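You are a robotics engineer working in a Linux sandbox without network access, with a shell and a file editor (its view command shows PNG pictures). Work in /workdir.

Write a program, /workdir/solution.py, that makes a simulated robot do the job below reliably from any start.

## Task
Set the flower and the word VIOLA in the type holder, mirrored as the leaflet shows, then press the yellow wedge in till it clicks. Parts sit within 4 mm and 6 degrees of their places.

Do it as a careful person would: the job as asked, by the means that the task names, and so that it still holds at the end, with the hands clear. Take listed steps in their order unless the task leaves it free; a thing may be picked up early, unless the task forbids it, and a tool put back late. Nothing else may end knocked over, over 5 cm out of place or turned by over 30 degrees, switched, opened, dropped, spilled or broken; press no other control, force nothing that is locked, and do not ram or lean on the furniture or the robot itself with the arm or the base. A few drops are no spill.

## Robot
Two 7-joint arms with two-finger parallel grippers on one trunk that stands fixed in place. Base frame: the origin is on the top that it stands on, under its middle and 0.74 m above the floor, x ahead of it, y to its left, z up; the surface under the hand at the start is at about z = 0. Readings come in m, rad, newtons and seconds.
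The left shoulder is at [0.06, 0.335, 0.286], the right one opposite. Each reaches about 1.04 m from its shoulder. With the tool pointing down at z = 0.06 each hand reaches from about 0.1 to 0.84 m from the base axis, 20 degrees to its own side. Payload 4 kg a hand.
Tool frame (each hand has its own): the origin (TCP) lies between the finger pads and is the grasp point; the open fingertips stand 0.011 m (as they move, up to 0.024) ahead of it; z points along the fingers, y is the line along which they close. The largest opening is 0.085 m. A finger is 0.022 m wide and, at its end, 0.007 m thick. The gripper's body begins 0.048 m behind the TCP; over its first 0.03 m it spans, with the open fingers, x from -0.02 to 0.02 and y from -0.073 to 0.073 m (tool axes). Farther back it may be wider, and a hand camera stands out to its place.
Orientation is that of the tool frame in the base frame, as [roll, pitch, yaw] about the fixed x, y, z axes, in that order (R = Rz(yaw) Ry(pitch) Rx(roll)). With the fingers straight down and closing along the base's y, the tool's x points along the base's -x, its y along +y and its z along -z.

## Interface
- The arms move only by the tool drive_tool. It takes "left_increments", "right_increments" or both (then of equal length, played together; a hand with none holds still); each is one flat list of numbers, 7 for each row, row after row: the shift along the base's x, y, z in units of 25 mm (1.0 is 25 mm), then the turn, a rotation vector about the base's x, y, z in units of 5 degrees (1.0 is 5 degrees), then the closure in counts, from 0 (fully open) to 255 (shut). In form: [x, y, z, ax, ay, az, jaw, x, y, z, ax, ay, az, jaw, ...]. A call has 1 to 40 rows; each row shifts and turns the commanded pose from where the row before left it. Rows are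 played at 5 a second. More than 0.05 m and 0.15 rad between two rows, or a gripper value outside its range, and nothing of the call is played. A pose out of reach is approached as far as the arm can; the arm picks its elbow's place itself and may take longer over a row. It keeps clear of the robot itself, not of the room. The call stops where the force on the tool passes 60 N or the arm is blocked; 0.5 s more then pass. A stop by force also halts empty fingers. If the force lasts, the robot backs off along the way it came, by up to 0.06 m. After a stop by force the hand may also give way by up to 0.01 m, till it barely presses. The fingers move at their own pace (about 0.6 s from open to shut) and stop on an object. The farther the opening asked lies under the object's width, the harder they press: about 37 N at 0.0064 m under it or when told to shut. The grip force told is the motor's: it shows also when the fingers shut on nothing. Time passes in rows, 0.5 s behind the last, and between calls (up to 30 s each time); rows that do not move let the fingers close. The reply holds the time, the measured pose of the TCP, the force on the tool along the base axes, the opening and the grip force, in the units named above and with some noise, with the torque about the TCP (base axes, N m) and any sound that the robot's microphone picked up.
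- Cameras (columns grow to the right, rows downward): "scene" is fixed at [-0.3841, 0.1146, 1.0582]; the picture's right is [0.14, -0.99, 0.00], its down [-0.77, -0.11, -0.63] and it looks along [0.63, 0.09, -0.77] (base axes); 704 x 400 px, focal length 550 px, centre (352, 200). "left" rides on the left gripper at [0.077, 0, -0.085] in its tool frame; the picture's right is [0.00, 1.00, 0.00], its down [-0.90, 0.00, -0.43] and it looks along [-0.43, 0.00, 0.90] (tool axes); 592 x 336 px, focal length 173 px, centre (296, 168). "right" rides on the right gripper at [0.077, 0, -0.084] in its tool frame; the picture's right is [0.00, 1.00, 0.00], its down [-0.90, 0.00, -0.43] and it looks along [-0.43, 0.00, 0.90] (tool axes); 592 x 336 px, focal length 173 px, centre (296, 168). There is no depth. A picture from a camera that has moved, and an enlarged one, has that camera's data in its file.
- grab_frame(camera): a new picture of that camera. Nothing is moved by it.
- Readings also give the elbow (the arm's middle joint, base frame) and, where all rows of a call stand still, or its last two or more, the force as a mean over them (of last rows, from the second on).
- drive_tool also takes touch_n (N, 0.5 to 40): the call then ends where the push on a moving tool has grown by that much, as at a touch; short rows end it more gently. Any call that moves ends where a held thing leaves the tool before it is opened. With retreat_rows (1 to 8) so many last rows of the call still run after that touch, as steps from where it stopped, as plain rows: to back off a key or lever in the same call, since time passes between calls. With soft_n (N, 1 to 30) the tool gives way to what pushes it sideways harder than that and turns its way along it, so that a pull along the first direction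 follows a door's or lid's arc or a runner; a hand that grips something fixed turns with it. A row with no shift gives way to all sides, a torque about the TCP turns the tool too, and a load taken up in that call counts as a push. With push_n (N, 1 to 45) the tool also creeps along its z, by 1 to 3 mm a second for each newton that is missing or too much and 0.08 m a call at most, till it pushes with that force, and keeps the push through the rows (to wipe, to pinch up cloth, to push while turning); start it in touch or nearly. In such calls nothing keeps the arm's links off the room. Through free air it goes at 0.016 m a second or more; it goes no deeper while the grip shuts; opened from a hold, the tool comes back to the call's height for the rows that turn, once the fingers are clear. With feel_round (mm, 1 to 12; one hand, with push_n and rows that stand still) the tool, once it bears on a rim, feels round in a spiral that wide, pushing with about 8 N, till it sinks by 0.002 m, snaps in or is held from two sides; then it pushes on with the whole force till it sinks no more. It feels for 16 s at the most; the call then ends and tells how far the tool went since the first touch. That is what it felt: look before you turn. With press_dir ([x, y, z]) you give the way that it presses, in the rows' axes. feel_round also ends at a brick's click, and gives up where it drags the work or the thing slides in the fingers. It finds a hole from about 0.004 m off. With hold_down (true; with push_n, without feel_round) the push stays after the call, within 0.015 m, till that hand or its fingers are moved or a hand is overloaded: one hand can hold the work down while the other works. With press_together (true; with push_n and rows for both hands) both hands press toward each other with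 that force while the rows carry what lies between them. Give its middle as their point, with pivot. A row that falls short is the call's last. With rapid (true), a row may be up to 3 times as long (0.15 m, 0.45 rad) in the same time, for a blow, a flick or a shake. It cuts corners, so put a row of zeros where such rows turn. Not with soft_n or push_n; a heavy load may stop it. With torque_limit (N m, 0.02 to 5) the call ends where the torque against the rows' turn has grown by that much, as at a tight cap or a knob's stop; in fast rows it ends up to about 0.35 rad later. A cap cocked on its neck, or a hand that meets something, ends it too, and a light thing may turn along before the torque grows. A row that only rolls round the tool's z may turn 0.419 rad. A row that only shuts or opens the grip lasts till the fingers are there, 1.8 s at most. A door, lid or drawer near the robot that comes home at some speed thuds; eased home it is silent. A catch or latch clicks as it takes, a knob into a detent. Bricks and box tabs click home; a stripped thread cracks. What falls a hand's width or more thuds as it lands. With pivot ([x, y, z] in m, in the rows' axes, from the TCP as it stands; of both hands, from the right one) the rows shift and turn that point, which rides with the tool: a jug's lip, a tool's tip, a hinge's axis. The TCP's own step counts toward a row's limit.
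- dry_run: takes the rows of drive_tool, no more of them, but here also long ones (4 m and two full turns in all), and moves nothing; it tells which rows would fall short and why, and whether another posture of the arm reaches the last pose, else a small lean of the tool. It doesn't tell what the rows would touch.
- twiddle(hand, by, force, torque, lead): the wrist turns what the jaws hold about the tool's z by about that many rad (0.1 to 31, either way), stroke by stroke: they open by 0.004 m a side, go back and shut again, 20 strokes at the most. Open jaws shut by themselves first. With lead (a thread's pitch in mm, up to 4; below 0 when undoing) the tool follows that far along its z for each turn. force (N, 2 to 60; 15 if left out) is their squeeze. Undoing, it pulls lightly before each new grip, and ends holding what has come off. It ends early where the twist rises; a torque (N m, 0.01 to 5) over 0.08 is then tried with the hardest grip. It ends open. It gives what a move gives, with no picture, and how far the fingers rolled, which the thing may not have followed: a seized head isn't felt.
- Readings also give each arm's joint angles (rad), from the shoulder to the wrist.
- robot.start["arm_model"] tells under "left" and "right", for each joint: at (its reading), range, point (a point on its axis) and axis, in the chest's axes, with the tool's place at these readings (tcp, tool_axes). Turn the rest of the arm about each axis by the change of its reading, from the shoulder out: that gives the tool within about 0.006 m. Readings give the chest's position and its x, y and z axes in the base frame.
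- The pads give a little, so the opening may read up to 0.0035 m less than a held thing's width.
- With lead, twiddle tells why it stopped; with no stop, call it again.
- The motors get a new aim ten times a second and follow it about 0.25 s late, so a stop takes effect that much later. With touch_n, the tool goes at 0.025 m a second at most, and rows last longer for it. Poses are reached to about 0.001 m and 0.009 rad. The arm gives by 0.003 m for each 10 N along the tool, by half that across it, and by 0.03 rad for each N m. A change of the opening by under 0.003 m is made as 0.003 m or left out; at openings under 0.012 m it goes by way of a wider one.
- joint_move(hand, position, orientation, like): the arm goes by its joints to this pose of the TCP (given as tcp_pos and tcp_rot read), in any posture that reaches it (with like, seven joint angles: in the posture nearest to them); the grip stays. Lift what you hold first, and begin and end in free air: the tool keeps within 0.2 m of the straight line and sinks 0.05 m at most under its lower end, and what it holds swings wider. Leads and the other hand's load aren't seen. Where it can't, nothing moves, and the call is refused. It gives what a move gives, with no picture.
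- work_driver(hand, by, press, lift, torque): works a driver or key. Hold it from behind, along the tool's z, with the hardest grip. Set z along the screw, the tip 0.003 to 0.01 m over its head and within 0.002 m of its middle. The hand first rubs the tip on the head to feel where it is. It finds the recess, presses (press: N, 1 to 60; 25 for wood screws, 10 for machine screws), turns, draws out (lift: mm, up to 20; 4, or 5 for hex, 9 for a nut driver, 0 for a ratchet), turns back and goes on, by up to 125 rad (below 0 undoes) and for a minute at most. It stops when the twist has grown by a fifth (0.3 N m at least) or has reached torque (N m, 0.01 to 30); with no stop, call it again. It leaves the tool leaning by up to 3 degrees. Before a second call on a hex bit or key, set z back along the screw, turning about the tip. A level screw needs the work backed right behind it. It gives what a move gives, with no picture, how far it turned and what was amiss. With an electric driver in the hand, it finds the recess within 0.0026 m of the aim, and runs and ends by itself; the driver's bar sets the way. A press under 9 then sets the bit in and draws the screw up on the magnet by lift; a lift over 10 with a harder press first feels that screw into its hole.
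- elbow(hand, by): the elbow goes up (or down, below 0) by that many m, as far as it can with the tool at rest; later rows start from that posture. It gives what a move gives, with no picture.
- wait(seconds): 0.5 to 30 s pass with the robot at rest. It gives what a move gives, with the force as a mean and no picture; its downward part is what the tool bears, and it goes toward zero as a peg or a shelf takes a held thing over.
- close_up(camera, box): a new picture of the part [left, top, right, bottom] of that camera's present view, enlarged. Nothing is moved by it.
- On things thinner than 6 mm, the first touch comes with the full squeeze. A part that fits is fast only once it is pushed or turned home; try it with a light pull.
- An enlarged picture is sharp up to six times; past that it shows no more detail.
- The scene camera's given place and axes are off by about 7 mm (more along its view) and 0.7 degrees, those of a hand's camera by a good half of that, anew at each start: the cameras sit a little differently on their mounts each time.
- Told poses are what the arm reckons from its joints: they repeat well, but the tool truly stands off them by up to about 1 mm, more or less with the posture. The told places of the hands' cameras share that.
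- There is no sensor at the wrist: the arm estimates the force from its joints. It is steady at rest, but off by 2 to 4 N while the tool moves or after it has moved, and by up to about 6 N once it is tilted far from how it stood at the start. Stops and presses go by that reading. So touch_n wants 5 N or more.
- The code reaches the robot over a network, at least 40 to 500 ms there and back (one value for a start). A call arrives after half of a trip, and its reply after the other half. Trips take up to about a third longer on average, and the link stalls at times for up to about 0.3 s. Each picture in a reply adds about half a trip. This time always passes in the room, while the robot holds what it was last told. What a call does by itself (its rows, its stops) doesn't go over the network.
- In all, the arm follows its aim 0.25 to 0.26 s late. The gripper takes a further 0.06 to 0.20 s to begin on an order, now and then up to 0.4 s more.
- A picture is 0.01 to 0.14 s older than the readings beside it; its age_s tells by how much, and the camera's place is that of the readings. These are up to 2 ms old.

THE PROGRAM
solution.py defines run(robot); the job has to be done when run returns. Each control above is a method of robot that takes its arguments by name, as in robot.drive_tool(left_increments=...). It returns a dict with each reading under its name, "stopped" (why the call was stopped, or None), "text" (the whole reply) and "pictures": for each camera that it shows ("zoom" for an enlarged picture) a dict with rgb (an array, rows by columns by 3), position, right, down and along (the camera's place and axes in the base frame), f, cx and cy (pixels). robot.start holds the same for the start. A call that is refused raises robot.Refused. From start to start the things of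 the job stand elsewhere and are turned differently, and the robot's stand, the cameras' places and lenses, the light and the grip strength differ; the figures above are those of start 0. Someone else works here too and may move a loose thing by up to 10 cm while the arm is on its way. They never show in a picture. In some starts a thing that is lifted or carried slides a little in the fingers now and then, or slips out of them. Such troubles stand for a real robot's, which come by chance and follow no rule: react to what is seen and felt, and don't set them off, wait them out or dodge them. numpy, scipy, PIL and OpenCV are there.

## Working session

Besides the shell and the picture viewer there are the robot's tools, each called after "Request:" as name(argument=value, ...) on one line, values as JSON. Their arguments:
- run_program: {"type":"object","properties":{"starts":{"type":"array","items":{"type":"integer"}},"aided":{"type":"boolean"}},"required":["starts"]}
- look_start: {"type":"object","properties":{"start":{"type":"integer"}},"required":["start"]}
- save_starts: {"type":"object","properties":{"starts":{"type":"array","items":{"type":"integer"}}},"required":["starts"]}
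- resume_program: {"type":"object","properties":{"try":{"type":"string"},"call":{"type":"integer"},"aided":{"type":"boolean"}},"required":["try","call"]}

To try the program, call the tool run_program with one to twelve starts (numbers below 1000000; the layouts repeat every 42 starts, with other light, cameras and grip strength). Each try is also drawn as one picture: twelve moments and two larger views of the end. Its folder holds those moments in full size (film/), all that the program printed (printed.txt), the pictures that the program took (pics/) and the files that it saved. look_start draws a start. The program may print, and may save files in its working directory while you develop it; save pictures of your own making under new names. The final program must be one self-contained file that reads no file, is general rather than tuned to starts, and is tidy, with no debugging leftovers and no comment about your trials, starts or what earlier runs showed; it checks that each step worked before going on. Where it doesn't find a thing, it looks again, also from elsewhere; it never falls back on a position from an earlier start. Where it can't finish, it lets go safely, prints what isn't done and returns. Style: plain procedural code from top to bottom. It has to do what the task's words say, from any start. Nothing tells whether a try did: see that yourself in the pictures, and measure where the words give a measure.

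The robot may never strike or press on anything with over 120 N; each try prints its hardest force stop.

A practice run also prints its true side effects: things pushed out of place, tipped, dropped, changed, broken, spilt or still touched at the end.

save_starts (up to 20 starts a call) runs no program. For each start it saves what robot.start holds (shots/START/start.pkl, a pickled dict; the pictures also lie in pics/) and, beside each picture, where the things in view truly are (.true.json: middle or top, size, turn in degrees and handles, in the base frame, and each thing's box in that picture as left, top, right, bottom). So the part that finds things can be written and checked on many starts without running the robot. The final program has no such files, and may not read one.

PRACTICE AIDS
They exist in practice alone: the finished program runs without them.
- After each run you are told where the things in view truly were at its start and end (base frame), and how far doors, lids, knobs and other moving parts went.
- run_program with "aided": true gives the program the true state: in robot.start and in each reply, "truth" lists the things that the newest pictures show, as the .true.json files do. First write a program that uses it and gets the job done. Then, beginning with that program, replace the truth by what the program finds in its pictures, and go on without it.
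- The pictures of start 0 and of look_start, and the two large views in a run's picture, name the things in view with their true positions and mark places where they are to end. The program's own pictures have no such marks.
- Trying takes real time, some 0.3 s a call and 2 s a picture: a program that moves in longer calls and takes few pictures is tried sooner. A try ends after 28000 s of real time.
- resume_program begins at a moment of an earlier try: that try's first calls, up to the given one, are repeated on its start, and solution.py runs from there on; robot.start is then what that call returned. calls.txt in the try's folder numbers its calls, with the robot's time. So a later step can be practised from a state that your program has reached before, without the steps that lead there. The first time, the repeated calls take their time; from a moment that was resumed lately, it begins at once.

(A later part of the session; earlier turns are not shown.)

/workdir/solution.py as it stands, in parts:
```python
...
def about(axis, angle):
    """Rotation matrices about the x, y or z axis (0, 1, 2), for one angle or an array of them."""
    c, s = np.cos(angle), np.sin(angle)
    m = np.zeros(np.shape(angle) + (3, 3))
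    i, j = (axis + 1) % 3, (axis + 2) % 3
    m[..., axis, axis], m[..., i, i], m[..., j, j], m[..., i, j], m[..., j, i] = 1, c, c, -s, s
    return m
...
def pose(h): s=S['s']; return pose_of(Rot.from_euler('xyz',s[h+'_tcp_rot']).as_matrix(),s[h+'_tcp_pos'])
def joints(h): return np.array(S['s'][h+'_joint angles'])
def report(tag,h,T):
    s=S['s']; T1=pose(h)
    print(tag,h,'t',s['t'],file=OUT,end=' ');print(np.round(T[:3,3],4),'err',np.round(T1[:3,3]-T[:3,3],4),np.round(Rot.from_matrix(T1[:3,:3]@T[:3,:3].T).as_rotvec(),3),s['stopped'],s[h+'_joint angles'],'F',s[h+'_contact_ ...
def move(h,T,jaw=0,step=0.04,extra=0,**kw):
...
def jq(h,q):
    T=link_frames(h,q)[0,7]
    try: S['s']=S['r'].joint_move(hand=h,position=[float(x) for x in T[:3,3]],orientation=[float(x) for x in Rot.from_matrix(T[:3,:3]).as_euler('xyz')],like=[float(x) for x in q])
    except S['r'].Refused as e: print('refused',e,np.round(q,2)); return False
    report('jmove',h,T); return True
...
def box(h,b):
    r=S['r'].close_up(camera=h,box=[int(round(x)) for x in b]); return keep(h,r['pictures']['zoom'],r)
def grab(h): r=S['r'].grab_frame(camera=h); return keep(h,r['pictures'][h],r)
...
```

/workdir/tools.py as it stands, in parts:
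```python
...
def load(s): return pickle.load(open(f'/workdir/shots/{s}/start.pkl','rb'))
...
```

View /workdir/tmp/m1.png

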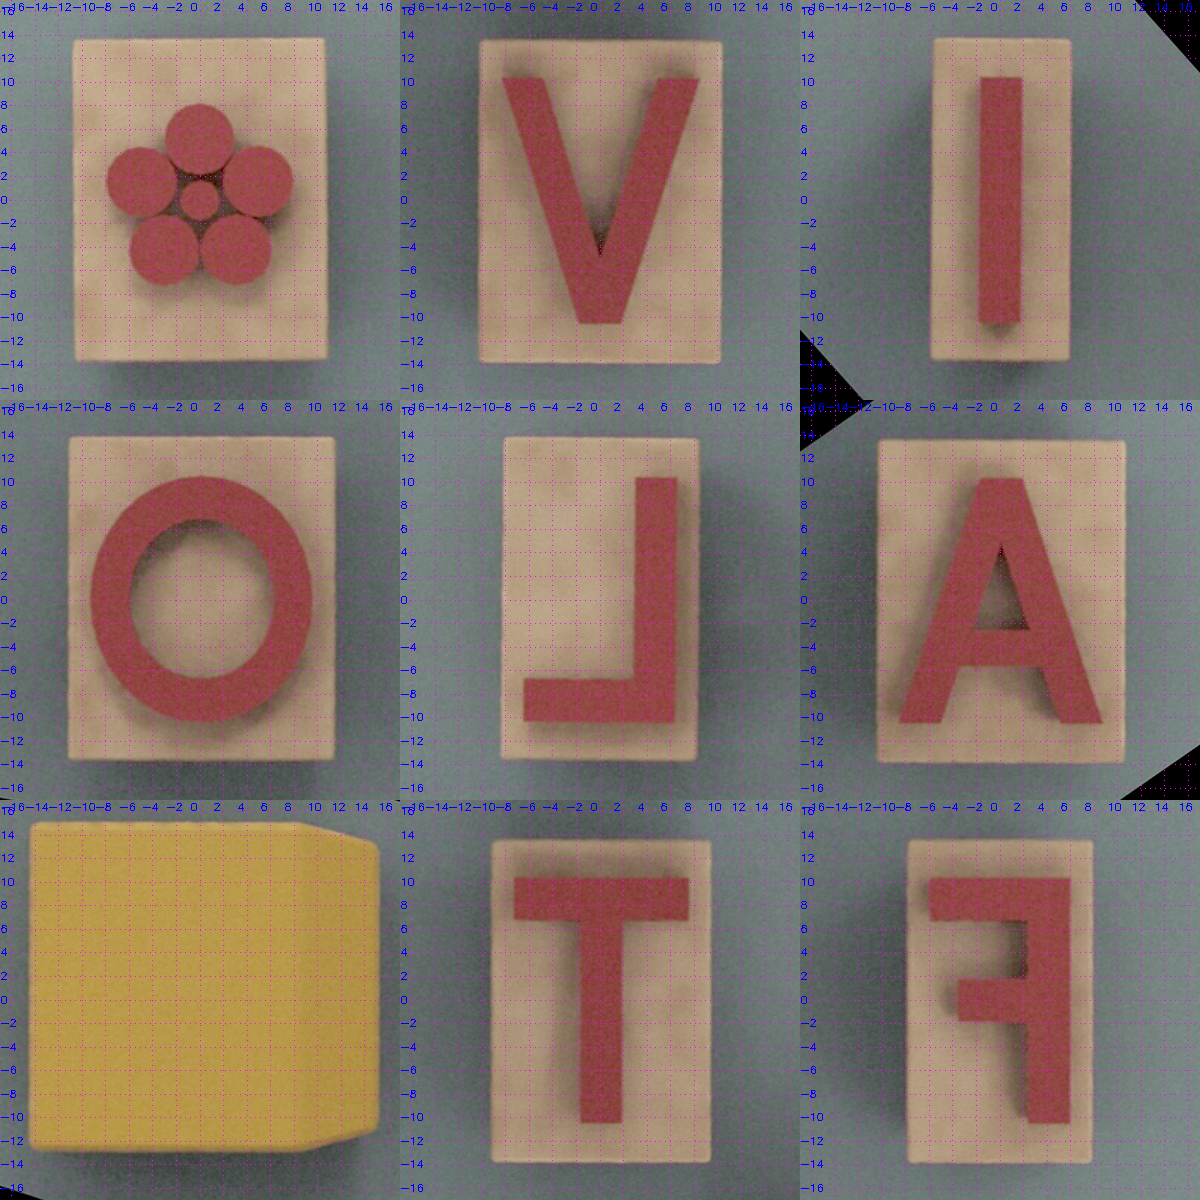

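View /workdir/tmp/m2.png

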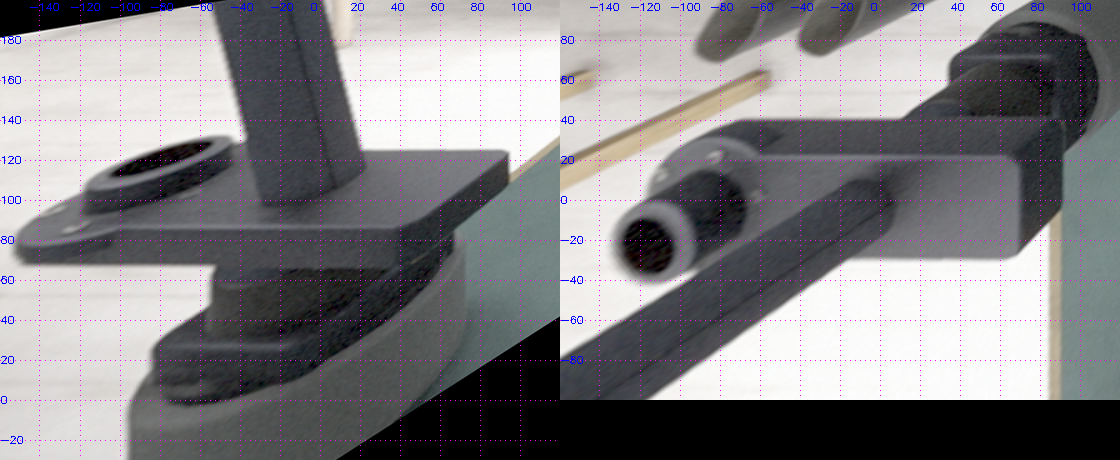

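```bash
mkdir -p /workdir/src && cd /workdir/src && cat > a_head.py <<'E'
"""Sets the flower and the word VIOLA in the type holder, mirrored, and locks the line with the wedge.

The hand cameras are calibrated on their own finger pads and survey the table. Then one part after
the other is taken, measured in the hand, lowered into the channel and slid up to its neighbour.
A part that cannot go there in one move (it lies on its side, as the wedge does, or no grip suits
both places) is first set down on a free spot of the table and taken again.

Poses are 4 x 4 matrices and lengths are in metres. The holder's x points to its white dot and its
y to the top of the letters. A part's frame lies in the middle of its body and, once the part is
set, has the holder's axes.
"""
from itertools import product
from types import SimpleNamespace

import cv2
import numpy as np
from scipy import ndimage
from scipy.spatial.transform import Rotation

MM, DEG = 0.001, np.pi / 180
UP = np.array([0.0, 0.0, 1.0])

# The parts: the line from the white dot on, the sizes (with the spare letters), the raised faces.
LINE = ('flower', 'V', 'I', 'O', 'L', 'A', 'wedge')
WIDTHS = {'flower': 22, 'V': 21, 'I': 12, 'O': 23, 'L': 17, 'A': 21.5, 'T': 19, 'F': 16}
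HALF = {name: np.array([width / 2, 14, 12]) * MM for name, width in WIDTHS.items()}
HALF['wedge'] = np.array([8, 14, 15]) * MM
RELIEF, STROKE = 3 * MM, 3.5 * MM
FACES = {
    'flower': [[(5.6 * np.sin(a) + 1.2 * np.sin(b), 5.6 * np.cos(a) + 1.2 * np.cos(b))
                for b in np.arange(5) * 90 * DEG] + [(0, 0)] for a in np.arange(5) * 72 * DEG],
    'V': [[(-6.3, 9), (0, -9.2), (6.3, 9)]],
    'I': [[(0, -9), (0, 9)]],
    'O': [[(7.7 * np.cos(a), 8.65 * np.sin(a)) for a in np.arange(17) * 22.5 * DEG]],
    'L': [[(4.7, 9), (4.7, -8.6), (-5, -8.6)]],
    'A': [[(-6.5, -9), (0, 9.2), (6.5, -9)], [(-4, -4.1), (4, -4.1)]],
    'T': [[(-6, 8.6), (6, 8.6)], [(0, 8.6), (0, -9)]],
    'F': [[(4.2, -9), (4.2, 8.6), (-4.6, 8.6)], [(4.2, 0), (-2.3, 0)]],
    'wedge': [],
}

# The holder: the channel's floor, the top of its walls, the face of its brass stop.
FLOOR, RIM, STOP = 16 * MM, 27 * MM, 67 * MM

# The robot. Balls (x, y, z, radius in the tool frame) wrap the gripper; a finger's y counts from its pad.
HANDS = ('left', 'right')
OPEN, TIP, PAD = 85.1 * MM, 23.5 * MM, 11 * MM
FINGER_BALLS = np.array([(x, y, z, r) for x in (-7, 0, 7) for y, z, r in ((3.5, 19, 5), (5, 11, 6), (6, 2, 7))]
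                        + [(0, 6, -10, 13), (0, 13, -24, 17), (0, 22, -48, 21), (0, 30, -73, 22)]) * MM
BODY_BALLS = np.array([(0, 0, -72, 32), (81, 0, -99, 20), (55, 0, -115, 12), (-40, 0, -100, 26), (56, 22, -150, 26),
                       (56, -22, -150, 26)] + [(0, 0, z, 42) for z in (-115, -150, -190, -230, -270)]) * MM
PARK = np.array([0, -0.3, 0, 1.2, 0, 1.7, 0])
LOOKOUTS = np.array([[0, -0.1, 0, 1.35, 0, 1.9, 0], [0.7, -0.1, 0, 1.7, 0, 1.7, 0], [-0.5, -0.2, 0, 1.7, 0, 1.8, 0],
                     [0.5, 0.1, 0, 1.6, 0, 2.0, 1.5], [0.3, -0.2, 0, 1.9, 0, 1.6, -1.5]])
MOUNT = np.array([[0, -0.9026, -0.4305, 0.077], [1, 0, 0, 0], [0, -0.4305, 0.9026, -0.085], [0, 0, 0, 1]])

# The map of the room, and the heights of what stands in it.
CELL, CORNER, CELLS = 0.01, np.array([-1.0, -1.5]), (240, 300)
LOW_THINGS, TALL_THINGS = 0.047, 0.28

JOB = SimpleNamespace()


class Trouble(Exception):
    """The job cannot go on."""


# ---------------------------------------------------------------- geometry

def about(axis, angle):
    """Rotation matrices about the x, y or z axis (0, 1, 2), for one angle or an array of them."""
    cos, sin = np.cos(angle), np.sin(angle)
    matrix = np.zeros(np.shape(angle) + (3, 3))
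    i, j = (axis + 1) % 3, (axis + 2) % 3
    matrix[..., axis, axis], matrix[..., i, i], matrix[..., j, j] = 1, cos, cos
    matrix[..., i, j], matrix[..., j, i] = -sin, sin
    return matrix


def pose_of(rotation=np.eye(3), position=(0, 0, 0)):
    pose = np.zeros(np.broadcast_shapes(np.shape(rotation)[:-2], np.shape(position)[:-1]) + (4, 4))
    pose[..., :3, :3], pose[..., :3, 3], pose[..., 3, 3] = rotation, position, 1
    return pose


def twist(offset):
    """The pose of a shift and a rotation vector, given as six numbers."""
    return pose_of(Rotation.from_rotvec(offset[3:]).as_matrix(), offset[:3])


def shifted(pose, shift):
    return pose_of(pose[:3, :3], pose[:3, 3] + shift)


def apply(pose, points):
    return points @ pose[..., :3, :3].swapaxes(-1, -2) + pose[..., None, :3, 3]


def between(first, second):
    """The second pose as seen from the first."""
    return np.linalg.inv(first) @ second


def apart(first, second):
    """The distance and the angle between two poses."""
    change = between(first, second)
    return np.linalg.norm(change[:3, 3]), Rotation.from_matrix(change[:3, :3]).magnitude()


def grid(*axes):
    return np.stack(np.meshgrid(*axes, indexing='ij'), -1)


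def solid(pose, half, rounding=0.0):
    """A box with rounded edges; with a half size of zero across, it is a rod or a ball."""
    return np.linalg.inv(pose), np.array(half, float), rounding


def gaps_to(solids, points):
    """The distance from each point to the nearest of the solids."""
    nearest = np.full(points.shape[:-1], np.inf)
    for inverse, half, rounding in solids:
        outside = np.maximum(np.abs(apply(inverse, points)) - half, 0)
        nearest = np.minimum(nearest, np.linalg.norm(outside, axis=-1) - rounding)
    return nearest


E
cat > b_arm.py <<'E'
# ---------------------------------------------------------------- the arms

def read_arm(model, chest):
    """An arm's joints as they lie when it points straight up, their senses and their ranges."""
    points, axes = np.vstack([model['point'], model['tcp']]), np.array(model['axis'], float)
    for i in range(7):
        back = Rotation.from_rotvec(-axes[i] * model['at'][i]).as_matrix()
        points[i + 1:] = (points[i + 1:] - points[i]) @ back.T + points[i]
        axes[i + 1:] = axes[i + 1:] @ back.T
    return SimpleNamespace(points=points + chest, sense=np.sign(axes.sum(1)), range=np.array(model['range']))


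def link_frames(hand, joints):
    """For each posture, the frames of the seven joints and of the tool."""
    arm = JOB.arms[hand]
    angles = np.atleast_2d(joints) * arm.sense
    rotation, position, frames = np.eye(3), arm.points[0], []
    for i in range(7):
        rotation = rotation @ about(1 if i % 2 else 2, angles[:, i])
        frames.append(pose_of(rotation, position))
        position = position + rotation @ (arm.points[i + 1] - arm.points[i])
    return np.stack(frames + [pose_of(rotation @ about(2, np.pi), position)], 1)


def settle(hand, joints, goal):
    """Bend each posture as little as is needed to put the tool at the goal; also tells which got there."""
    for _ in range(3):
        frames = link_frames(hand, joints)
        axes = np.stack([frames[:, i, :3, 1 if i % 2 else 2] for i in range(7)], 1) * JOB.arms[hand].sense[:, None]
        slopes = np.concatenate([np.cross(axes, frames[:, 7:, :3, 3] - frames[:, :7, :3, 3]), 0.3 * axes], 2)
        turn = 0.5 * np.cross(frames[:, 7, :3, :3], goal[:3, :3], axis=-2).sum(-1)
        miss = np.concatenate([goal[:3, 3] - frames[:, 7, :3, 3], 0.3 * turn], 1)
        square = slopes.transpose(0, 2, 1) @ slopes + 1e-4 * np.eye(6)
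        joints = joints + (slopes @ np.linalg.solve(square, miss[..., None]))[..., 0]
    return joints, np.linalg.norm(miss, axis=1) < 3 * MM


def joint_room(hand, joints):
    """How far each posture is from the nearest end of a joint."""
    ends = JOB.arms[hand].range
    return np.minimum(joints - ends[:, 0], ends[:, 1] - joints).min(1)


def ball_joint_angles(rotation, side):
    """The turns about z, y and z that make up each rotation, with the middle one to the given side."""
    return np.column_stack([np.arctan2(side * rotation[:, 1, 2], side * rotation[:, 0, 2]),
                            side * np.arccos(np.clip(rotation[:, 2, 2], -1, 1)),
                            np.arctan2(side * rotation[:, 2, 1], -side * rotation[:, 2, 0])])


def postures(hand, goal):
    """The postures that put the tool at the goal, with the elbow swung round in steps."""
    arm = JOB.arms[hand]
    upper, fore, last = np.diff(arm.points[1::2, 2])
    span = goal[:3, 3] - last * goal[:3, 2] - [*arm.points[0, :2], arm.points[1, 2]]
    reach = np.linalg.norm(span)
    if not upper - fore < reach < upper + fore - 0.01:
        return np.zeros((0, 7))
    bend = np.arccos((reach ** 2 - upper ** 2 - fore ** 2) / (2 * upper * fore))
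    lift = np.arctan2(fore * np.sin(bend), upper + fore * np.cos(bend))
    shoulder = (about(2, np.arctan2(span[1], span[0])) @ about(1, np.arccos(span[2] / reach))
                @ about(2, np.arange(-84, 85, 12) * DEG) @ about(1, -lift))
    wrist = (shoulder @ about(1, bend)).transpose(0, 2, 1) @ goal[:3, :3] @ about(2, np.pi)
    joints = np.vstack([np.column_stack([ball_joint_angles(shoulder, a), np.full(len(shoulder), bend),
                                         ball_joint_angles(wrist, b)]) for a, b in product((1, -1), (1, -1))])
    joints, there = settle(hand, joints * arm.sense, goal)
    return joints[there & (joint_room(hand, joints) > 0.04)]


def tool_balls(gap):
    fingers = FINGER_BALLS + [0, gap / 2, 0, 0]
    return np.vstack([fingers, fingers * [1, -1, 1, 1], BODY_BALLS])


def rod(start, end, radius):
    along = np.subtract(end, start)
    rotation = Rotation.align_vectors([along], [UP])[0].as_matrix()
    return solid(pose_of(rotation, start + along / 2), (0, 0, np.linalg.norm(along) / 2), radius)


def robot_solids(hand):
    """What this arm has to keep clear of: the mast, both arm bases and the other arm as it stands."""
    solids = [rod((0, 0, 0), (0, 0, 0.05), 0.047), solid(pose_of(position=(-0.02, 0, 0.097)), (0.09, 0.026, 0.009)),
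              rod((-0.005, 0, 0.1), (-0.2, 0, 1), 0.02)]
    for arm in JOB.arms.values():
        shoulder = np.array([*arm.points[0, :2], arm.points[1, 2]])
        solids += [rod(shoulder * [1, 1, 0], shoulder, 0.048), solid(pose_of(position=shoulder), (0, 0, 0), 0.07)]
    other = other_hand(hand)
    corners = link_frames(other, joints_of(other))[0, 1::2, :3, 3]
    return solids + [rod(*corners[i:i + 2], radius) for i, radius in enumerate((0.07, 0.07, 0.1))]


def on_map(layer, points):
    cells = np.clip(((points[..., :2] - CORNER) / CELL).astype(int), 0, np.array(CELLS) - 1)
    return layer[cells[..., 0], cells[..., 1]]


def clearance(hand, joints, gap, floor):
    """For each posture, the room left round the arm beyond the safety margins; below 0 it is not safe."""
    frames, balls = link_frames(hand, joints), tool_balls(gap)
    shoulder, elbow, wrist = (frames[:, i, None, :3, 3] for i in (1, 3, 5))
    steps = np.linspace(0.25, 1, 4)[:, None]
    tool = apply(frames[:, 7], balls[:, :3])
    centres = np.concatenate([shoulder + (elbow - shoulder) * steps[1:], elbow + (wrist - elbow) * steps, tool], 1)
    radii = np.concatenate([[0.065, 0.07, 0.09, 0.07, 0.06, 0.055, 0.06], balls[:, 3]])
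    heights = centres[..., 2] - radii
    upper_arm = [(np.linalg.inv(frames[:, 2] @ pose_of(position=(0, 0, 0.03))), np.array([0, 0, 0.15]), 0.05)]
    return np.min([(gaps_to(JOB.body[hand], centres) - radii).min(1) - 0.006,
                   (gaps_to(upper_arm, tool) - balls[:, 3]).min(1) - 0.006,
                   (on_map(JOB.to_wall, centres) - radii).min(1) - 0.01,
                   np.maximum(on_map(JOB.to_tall, centres) - radii, heights - TALL_THINGS).min(1) - 0.005,
                   np.where(heights.min(1) > floor, 1, -1)], 0)


def way_is_free(hand, start, end):
    count = int(np.abs(end - start).max() / 0.04) + 2
    room = clearance(hand, np.linspace(start, end, count), gap_of(hand), LOW_THINGS)
    return room.min() >= min(room[0], room[-1], 0) - 3 * MM


def route(hand, goal):
    """Postures to pass through on the way to a goal posture, or None."""
    start, random = joints_of(hand), np.random.default_rng(0)
    if way_is_free(hand, start, goal):
        return [goal]
    middle = (start + goal) / 2
    vias = middle + random.uniform(0, 0.9, (600, 1)) * (PARK - middle + random.normal(0, 0.7, (600, 7)))
    vias = vias[(joint_room(hand, vias) > 0.1) & (clearance(hand, vias, gap_of(hand), LOW_THINGS) > 0.02)]
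    vias = vias[np.argsort(np.linalg.norm(vias - start, axis=1) + np.linalg.norm(vias - goal, axis=1))]
    firsts, lasts = [], []
    for via in vias:
        from_start, to_goal = way_is_free(hand, start, via), way_is_free(hand, via, goal)
        if from_start and to_goal:
            return [via, goal]
        firsts, lasts = firsts + [via] * int(from_start), lasts + [via] * int(to_goal)
    pairs = product(firsts[:15], lasts[:15])
    return next(([first, last, goal] for first, last in pairs if way_is_free(hand, first, last)), None)


# ---------------------------------------------------------------- moving

def other_hand(hand):
    return HANDS[1 - HANDS.index(hand)]


def joints_of(hand):
    return np.array(JOB.reading[hand + '_joint angles'])


def gap_of(hand):
    return JOB.reading[hand + '_finger_gap']


def tool_pose(hand):
    return pose_of(Rotation.from_euler('xyz', JOB.reading[hand + '_tcp_rot']).as_matrix(), JOB.reading[hand + '_tcp_pos'])


def take_reading(reply):
    JOB.reading = reply
    JOB.body = {hand: robot_solids(hand) for hand in HANDS}


def rows_to(hand, goal, step):
    """The rows of drive_tool for a straight move to the goal."""
    now = tool_pose(hand)
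    shift, turn = goal[:3, 3] - now[:3, 3], Rotation.from_matrix(goal[:3, :3] @ now[:3, :3].T).as_rotvec()
    count = int(max(min(np.linalg.norm(shift) / step, 35), np.linalg.norm(turn) / 0.1)) + 1
    return np.r_[shift / count / 0.025, turn / count / (5 * DEG), JOB.closure[hand]].tolist() * count


def drive(hand, goal, step=0.02, **options):
    """Move the tool straight to the goal; tells how far from it the tool stopped."""
    take_reading(JOB.robot.drive_tool(**{hand + '_increments': rows_to(hand, goal, step)}, **options))
    return apart(tool_pose(hand), goal)[0]


def in_reach(hand, goal):
    return 'fall short' not in JOB.robot.dry_run(**{hand + '_increments': rows_to(hand, goal, 0.02)})['text']


def set_jaws(hand, gap):
    closure = round(255 * (1 - gap / OPEN))
    if closure != JOB.closure[hand]:
        JOB.closure[hand] = closure
        take_reading(JOB.robot.drive_tool(**{hand + '_increments': [0, 0, 0, 0, 0, 0, closure]}))


def travel(hand, goal):
    """Take the arm to a goal posture, in hops short enough to stay on the checked way."""
    if np.abs(joints_of(hand) - goal).max() < 0.03:
        return True
    way = route(hand, goal)
    for via in way or []:
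        start = joints_of(hand)
        hops = int(np.abs(via - start)[:6].max() / 1.0) + 1
        for joints in np.linspace(start, via, hops + 1)[1:]:
            pose = link_frames(hand, joints)[0, 7]
            try:
                take_reading(JOB.robot.joint_move(hand=hand, position=pose[:3, 3].tolist(), like=joints.tolist(),
                                                  orientation=Rotation.from_matrix(pose[:3, :3]).as_euler('xyz').tolist()))
            except JOB.robot.Refused:
                return False
            if apart(tool_pose(hand), pose)[0] > 0.01:
                return False
    return way is not None


def rise(hand, height):
    """Lift the tool straight up until it is at least so high."""
    now = tool_pose(hand)
    if now[2, 3] < height - 2 * MM:
        drive(hand, shifted(now, (height - now[2, 3]) * UP), 0.03)


def park(hand):
    rise(hand, 0.09)
    return np.abs(joints_of(hand) - PARK).max() < 0.25 or travel(hand, PARK)


E
cat > c_cam.py <<'E'
# ---------------------------------------------------------------- the cameras

def look(hand, box=None):
    """A picture of a hand's camera, whole or enlarged, with the poses of the camera and of the tool."""
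    if box is None:
        picture = JOB.robot.grab_frame(camera=hand)['pictures'][hand]
    else:
        picture = JOB.robot.close_up(camera=hand, box=[round(float(edge)) for edge in box])['pictures']['zoom']
    axes = np.column_stack([picture['right'], picture['down'], picture['along']])
    tool = pose_of(Rotation.from_matrix(axes @ MOUNT[:3, :3].T).as_matrix(), JOB.reading[hand + '_tcp_pos'])
    return SimpleNamespace(hand=hand, rgb=picture['rgb'], tool=tool, pose=tool @ JOB.mounts[hand], f=picture['f'],
                           centre=np.array([picture['cx'], picture['cy']]))


def look_at(hand, point, width):
    """A picture enlarged so that it spans about this width at the point."""
    lens = JOB.robot.start['pictures'][hand]
    size = np.array(lens['rgb'].shape[1::-1])
    seen = apply(np.linalg.inv(tool_pose(hand) @ JOB.mounts[hand]), point)[0]
    half = size / 2 * np.clip(lens['f'] * width * np.linalg.norm(seen) / seen[2] ** 2 / size[0], 1 / 6, 1)
    middle = np.clip([lens['cx'], lens['cy']] + lens['f'] * seen[:2] / seen[2], half, size - half)
    return look(hand, [*(middle - half), *(middle + half)])


def project(view, points):
    seen = (points - view.pose[:3, 3]) @ view.pose[:3, :3]
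    return view.centre + view.f * seen[..., :2] / np.maximum(seen[..., 2:], 1e-3)


def on_plane(view, pixel, point, normal=UP):
    """Where the ray through a pixel meets the plane through a point."""
    eye, ray = view.pose[:3, 3], view.pose[:3, :3] @ np.append(pixel - view.centre, view.f)
    return eye + ray * ((point - eye) @ normal) / (ray @ normal)


def pixel_size(view, point):
    return (point - view.pose[:3, 3]) @ view.pose[:3, 2] / view.f


def sample(image, pixels):
    """The image's values at these pixels, and 0 outside it."""
    values = [ndimage.map_coordinates(layer, [pixels[..., 1] - 0.5, pixels[..., 0] - 0.5], order=1)
              for layer in np.atleast_3d(np.float32(image)).transpose(2, 0, 1)]
    return np.stack(values, -1) if image.ndim == 3 else values[0]


def pieces(start, end, count):
    """An edge cut into short pieces, without its very ends."""
    points = np.linspace(start, end, 10 * count + 13)[6:-6:10] if count > 1 else np.linspace(start, end, 6)[[1, 4]]
    return np.stack([points[:-1], points[1:]], 1)


def normals_of(ends):
    along = ends[..., 1, :] - ends[..., 0, :]
    return along[..., ::-1] * [-1, 1] / (np.linalg.norm(along, axis=-1, keepdims=True) + 1e-9)


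def best_on_edges(view, edges, poses, blur):
    """Of many poses, the one that lays the edges best on the picture's."""
    grey = cv2.GaussianBlur(np.sqrt(np.float32(view.rgb).mean(2)), (0, 0), blur)
    slopes = np.dstack([cv2.Sobel(grey, -1, 1, 0), cv2.Sobel(grey, -1, 0, 1)]) * blur
    ends = project(view, apply(poses, edges.reshape(-1, 3))).reshape(len(poses), -1, 2, 2)
    across = np.abs((sample(slopes, ends.mean(2)) * normals_of(ends)).sum(2))
    return poses[np.minimum(across, 3).sum(1).argmax()]


def find_edges(view, ends, reach):
    """For each piece of an edge, the strongest edge of the picture beside it, and how clear that is."""
    normals, across = normals_of(ends), np.arange(-reach - 2.5, reach + 2.6, 0.5)
    pixels = np.linspace(ends[:, 0], ends[:, 1], 12, axis=1)[:, :, None] + normals[:, None, None] * across[:, None]
    inside = ((pixels > 1) & (pixels < np.array(view.rgb.shape[1::-1]) - 1)).all((1, 2, 3))
    profile = sample(np.sqrt(np.float32(view.rgb)), pixels).mean(1)
    slope = np.linalg.norm(ndimage.gaussian_filter1d(profile, 2, axis=1, order=1), axis=2)
    peak = slope[:, 5:-5].argmax(1) + 5
    before, top, after = (slope[np.arange(len(ends)), peak + i] for i in (-1, 0, 1))
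    clear = inside & (top >= before) & (top >= after) & (top > 0.04)
    offset = across[peak] + np.where(clear, 0.25 * (before - after) / (before - 2 * top + after - 1e-9), 0)
    return ends.mean(1) + normals * offset[:, None], normals, clear * np.minimum(top / 0.2, 1), inside


def fit_edges(view, edges, pose, spread, reach):
    """Move a pose, within its spread (shift and turn, own axes), till the edges lie on the picture's.

    The edges are sought up to reach (pixels) away. Also tells what share of those in view were found.
    """
    offset, middles, spread = np.zeros(6), edges.mean(1), np.maximum(spread, 1e-6)
    for reach in np.geomspace(max(reach, 2), 2, 5):
        found, normals, clear, inside = find_edges(view, project(view, apply(pose @ twist(offset), edges)), reach)
        for _ in range(3):
            trials = pose @ np.array([twist(offset + change) for change in 1e-5 * np.eye(7, 6, -1)])
            misses = ((project(view, apply(trials, middles)) - found) * normals).sum(2)
            miss, slopes = misses[0], (misses[1:] - misses[0]) / 1e-5
            weights = 4 * clear / (1 + (miss / (0.3 * reach)) ** 2)
            offset -= np.linalg.solve(slopes * weights @ slopes.T + np.diag(spread ** -2),
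                                      slopes @ (weights * miss) + offset / spread ** 2)
    return pose @ twist(offset), ((clear > 0) & (np.abs(miss) < 1.2)).sum() / max(inside.sum(), 1)


def pad_edges():
    """The edges of the open finger pads and of the palm, in the tool frame."""
    edges = [((11, 44.6, -25.4), (11, 44.6, 9.1), 5), ((11, 49.85, -25.4), (11, 49.85, 9.1), 5),
             ((11, 44.6, -25.4), (11, 49.85, -25.4), 1), ((11, 44.6, 9.06), (11, 49.85, 9.06), 1),
             ((-9.95, 42.6, -25.4), (-9.95, 42.6, 7), 5), ((-8, 42.6, 11.17), (8, 42.6, 11.17), 2),
             ((9.21, 9, -47.21), (9.21, 14.5, -47.21), 2)]
    one_side = np.concatenate([pieces(*edge) for edge in edges]) * MM
    return np.concatenate([one_side, one_side * [1, -1, 1]])


def calibrate(hand):
    """Find how a camera truly sits on its mount, from where it sees the open fingers."""
    view = look(hand, (160, 182, 432, 336))
    edges, steps = apply(np.linalg.inv(MOUNT), pad_edges()), np.arange(-12, 12.1, 0.8) * MM
    rough = best_on_edges(view, edges, view.pose @ pose_of(position=grid(steps, steps, steps).reshape(-1, 3)), 2)
    pose, share = fit_edges(view, edges, rough, np.array([4, 4, 4, 7, 7, 7]) * MM, 5)
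    if share > 0.7:
        JOB.mounts[hand] = MOUNT @ between(pose, view.pose)
    return share > 0.7


E
cat > z_dev.py <<'E'

# ================= DEV ONLY
import pickle as _pk, time as _tm
_LOG=[]; _OUT=None
def dbg(*a):
    if _OUT: print('%6.1f'%JOB.reading['t'],*a,file=_OUT,flush=True)
def _wrap(name,show=None):
    f=globals()[name]
    def g(*a,**k):
        t=_tm.process_time(); r=f(*a,**k)
        if show:
            try: dbg(name,show(r,*a,**k),'cpu %.1f'%(_tm.process_time()-t) if _tm.process_time()-t>1 else '')
            except Exception as e: dbg(name,'dbgerr',repr(e))
        return r
    globals()[name]=g
def _ps(T):
    if T is None: return None
    return '(%.1f %.1f %.1f|%.1f %.1f %.1f)'%(*(T[:3,3]*1000),*Rotation.from_matrix(T[:3,:3]).as_euler('xyz',degrees=True))
def _look(r,hand,box=None):
    r.truth=_TR.copy(); r.t=JOB.reading['t']; r.gap=gap_of(hand); r.name='%d%s'%(len(_LOG),hand[0]); r.ctx={k:_pk.loads(_pk.dumps(getattr(JOB,k,None))) for k in ('places','holder','seated')}; _LOG.append(r); return r.name
_TR={}
class _Rob:
    def __init__(s,r): s._r=r
    def __getattr__(s,n):
        f=getattr(s._r,n)
        if n in('start','Refused'): return f
        def g(**k):
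            try: r=f(**k)
            except s._r.Refused as e: dbg('REFUSED',n,e); raise
            if 'truth' in r and r.get('pictures'): _TR.clear(); _TR.update({t['name']:t for t in r['truth']})
            ex=[l[:170] for l in r['text'].split('\n') if 'joints allow' not in l and 'times; it has' not in l and 'every row is' not in l and 'changed by as much' not in l and l and not l.startswith(('left_','right_','t:','chest','truth'))]
            if ex: dbg('   TEXT',n,ex)
            if n=='joint_move':
                dq=np.array(r[k['hand']+'_joint angles'])-k['like']
                if np.abs(dq).max()>0.15: dbg('   DQ',dq.round(2))
            return r
        return g
_wrap('look',_look)
_wrap('drive',lambda r,h,goal,*a,**k:(h[0],_ps(goal),'err',((tool_pose(h)-goal)[:3,3]*1000).round(1).tolist(),'F',JOB.reading[h+'_contact_force'],'gap',gap_of(h),'STOP' if JOB.reading['stopped'] else '',k))
_wrap('travel',lambda r,h,q:(h[0],r,q.round(2).tolist(),_ps(tool_pose(h))))
_wrap('route',lambda r,h,q:None if r is None else len(r))
_wrap('calibrate',lambda r,h:(h,r,_ps(between(MOUNT,JOB.mounts[h]))))
exec(globals().get('_EXTRA',''))
_run=run
def run(robot):
    global _OUT
    _OUT=open('out.txt','w')
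    try: _run(_Rob(robot))
    finally: _pk.dump((_LOG,robot.start,{k:v for k,v in vars(JOB).items() if k!='robot'}),open('log.pkl','wb'))
E
cat > x_survey.py <<'E'
def run(robot):
    JOB.robot=robot; JOB.arms={h:read_arm(robot.start['arm_model'][h],robot.start['chest position']) for h in HANDS}
    JOB.closure=dict.fromkeys(HANDS,0); JOB.mounts=dict.fromkeys(HANDS,MOUNT); JOB.to_wall=np.ones(CELLS); JOB.to_tall=-np.ones(CELLS)
    take_reading(robot.start)
    for h in HANDS: rise(h,0.36)
    for h in HANDS+HANDS: park(h)
    for h in HANDS:
        calibrate(h); look(h)
        travel(h,LOOKOUTS[0]); look(h); look(h,(148,0,444,168)); look(h,(148,160,444,328))
        for t in list(_TR.values())+robot.start['truth']:
            c=np.array(t['centre'])
            if (c[1]>0)==(h=='left') and t['name'] not in SEEN and ('block' in t['name'] or 'wedge' in t['name'] or 'holder' in t['name']):
                SEEN.add(t['name']); look_at(h,c,0.36 if 'holder' in t['name'] else 0.13).what=t['name']
        park(h)
SEEN=set()
E
cd .. && cat src/a_head.py src/b_arm.py src/c_cam.py src/x_survey.py src/z_dev.py > solution.py && python - <<'E'
import sys; sys.path.insert(0,'/workdir')
from solution import *
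import tools
for s in range(32):
    st=tools.load(s)
    JOB.arms={h:read_arm(st['arm_model'][h],st['chest position']) for h in HANDS}; JOB.to_wall=np.ones(CELLS); JOB.to_tall=-np.ones(CELLS)
    take_reading(st)
    print(s,[(round(clearance(h,joints_of(h),OPEN,0.047)[0],3),len(route(h,PARK) or []),tool_pose(h)[:3,3].round(2).tolist()) for h in HANDS], link_frames('left',PARK)[0,1:4,:3,3].round(3).tolist() if s==0 else '') if s<8 else 0
print(JOB.arms['left'].points)
print(pieces((0,0,0),(1,0,0),5)[:,:,0],pieces((0,0,0),(1,0,0),2)[:,:,0])
E
```

```text
0 [(np.float64(0.012), 1, [0.37, 0.5, 0.32]), (np.float64(-0.009), 1, [0.37, 0.04, 0.3])] [[0.06, 0.336, 0.286], [-0.002, 0.342, 0.487], [-0.064, 0.336, 0.688]]
1 [(np.float64(-0.029), 1, [0.42, 0.62, 0.28]), (np.float64(-0.024), 1, [0.38, 0.0, 0.29])] 
2 [(np.float64(0.036), 1, [0.45, 0.08, 0.35]), (np.float64(-0.066), 1, [0.55, -0.41, 0.24])] 
3 [(np.float64(0.012), 1, [0.47, 0.27, 0.32]), (np.float64(0.037), 1, [0.36, -0.1, 0.35])] 
4 [(np.float64(0.042), 1, [0.4, 0.61, 0.35]), (np.float64(-0.053), 1, [0.37, 0.07, 0.26])] 
5 [(np.float64(-0.049), 1, [0.38, 0.02, 0.26]), (np.float64(0.028), 1, [0.45, -0.4, 0.34])] 
6 [(np.float64(-0.016), 1, [0.42, 0.51, 0.29]), (np.float64(-0.007), 1, [0.37, 0.05, 0.3])] 
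7 [(np.float64(0.008), 1, [0.41, 0.47, 0.32]), (np.float64(-0.012), 1, [0.38, 0.02, 0.3])] 
[[0.06       0.3302     0.1576    ]
 [0.06003746 0.33561466 0.2859    ]
 [0.05999097 0.34191259 0.49625414]
 [0.0600105  0.33559291 0.70671476]
 [0.06001506 0.32922407 0.91511504]
 [0.06003706 0.3290009  1.0210063 ]
 [0.06002533 0.32883277 1.18850637]
 [0.06006557 0.32884248 1.3305064 ]]
[[0.09677419 0.25806452]
 [0.25806452 0.41935484]
 [0.41935484 0.58064516]
 [0.58064516 0.74193548]
 [0.74193548 0.90322581]] [[0.1875 0.5   ]
 [0.5    0.8125]]
```

```bash
cd /workdir && python - <<'E'
import re
p='src/c_cam.py'; s=open(p).read()
s=s.replace("    points = np.linspace(start, end, 10 * count + 13)[6:-6:10] if count > 1 else np.linspace(start, end, 6)[[1, 4]]\n","    points = start + np.subtract(end, start) * np.linspace(0.14, 0.86, count + 1)[:, None]\n")
open(p,'w').write(s)
p='src/b_arm.py'; s=open(p).read()
s=s.replace("[(np.linalg.inv(frames[:, 2] @ pose_of(position=(0, 0, 0.03))), np.array([0, 0, 0.15]), 0.05)]","[solid(frames[:, 2], (0, 0, 0.21), 0.05)]")
open(p,'w').write(s)
E
cat src/a_head.py src/b_arm.py src/c_cam.py src/x_survey.py src/z_dev.py > solution.py
```

```text
(no output)
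```

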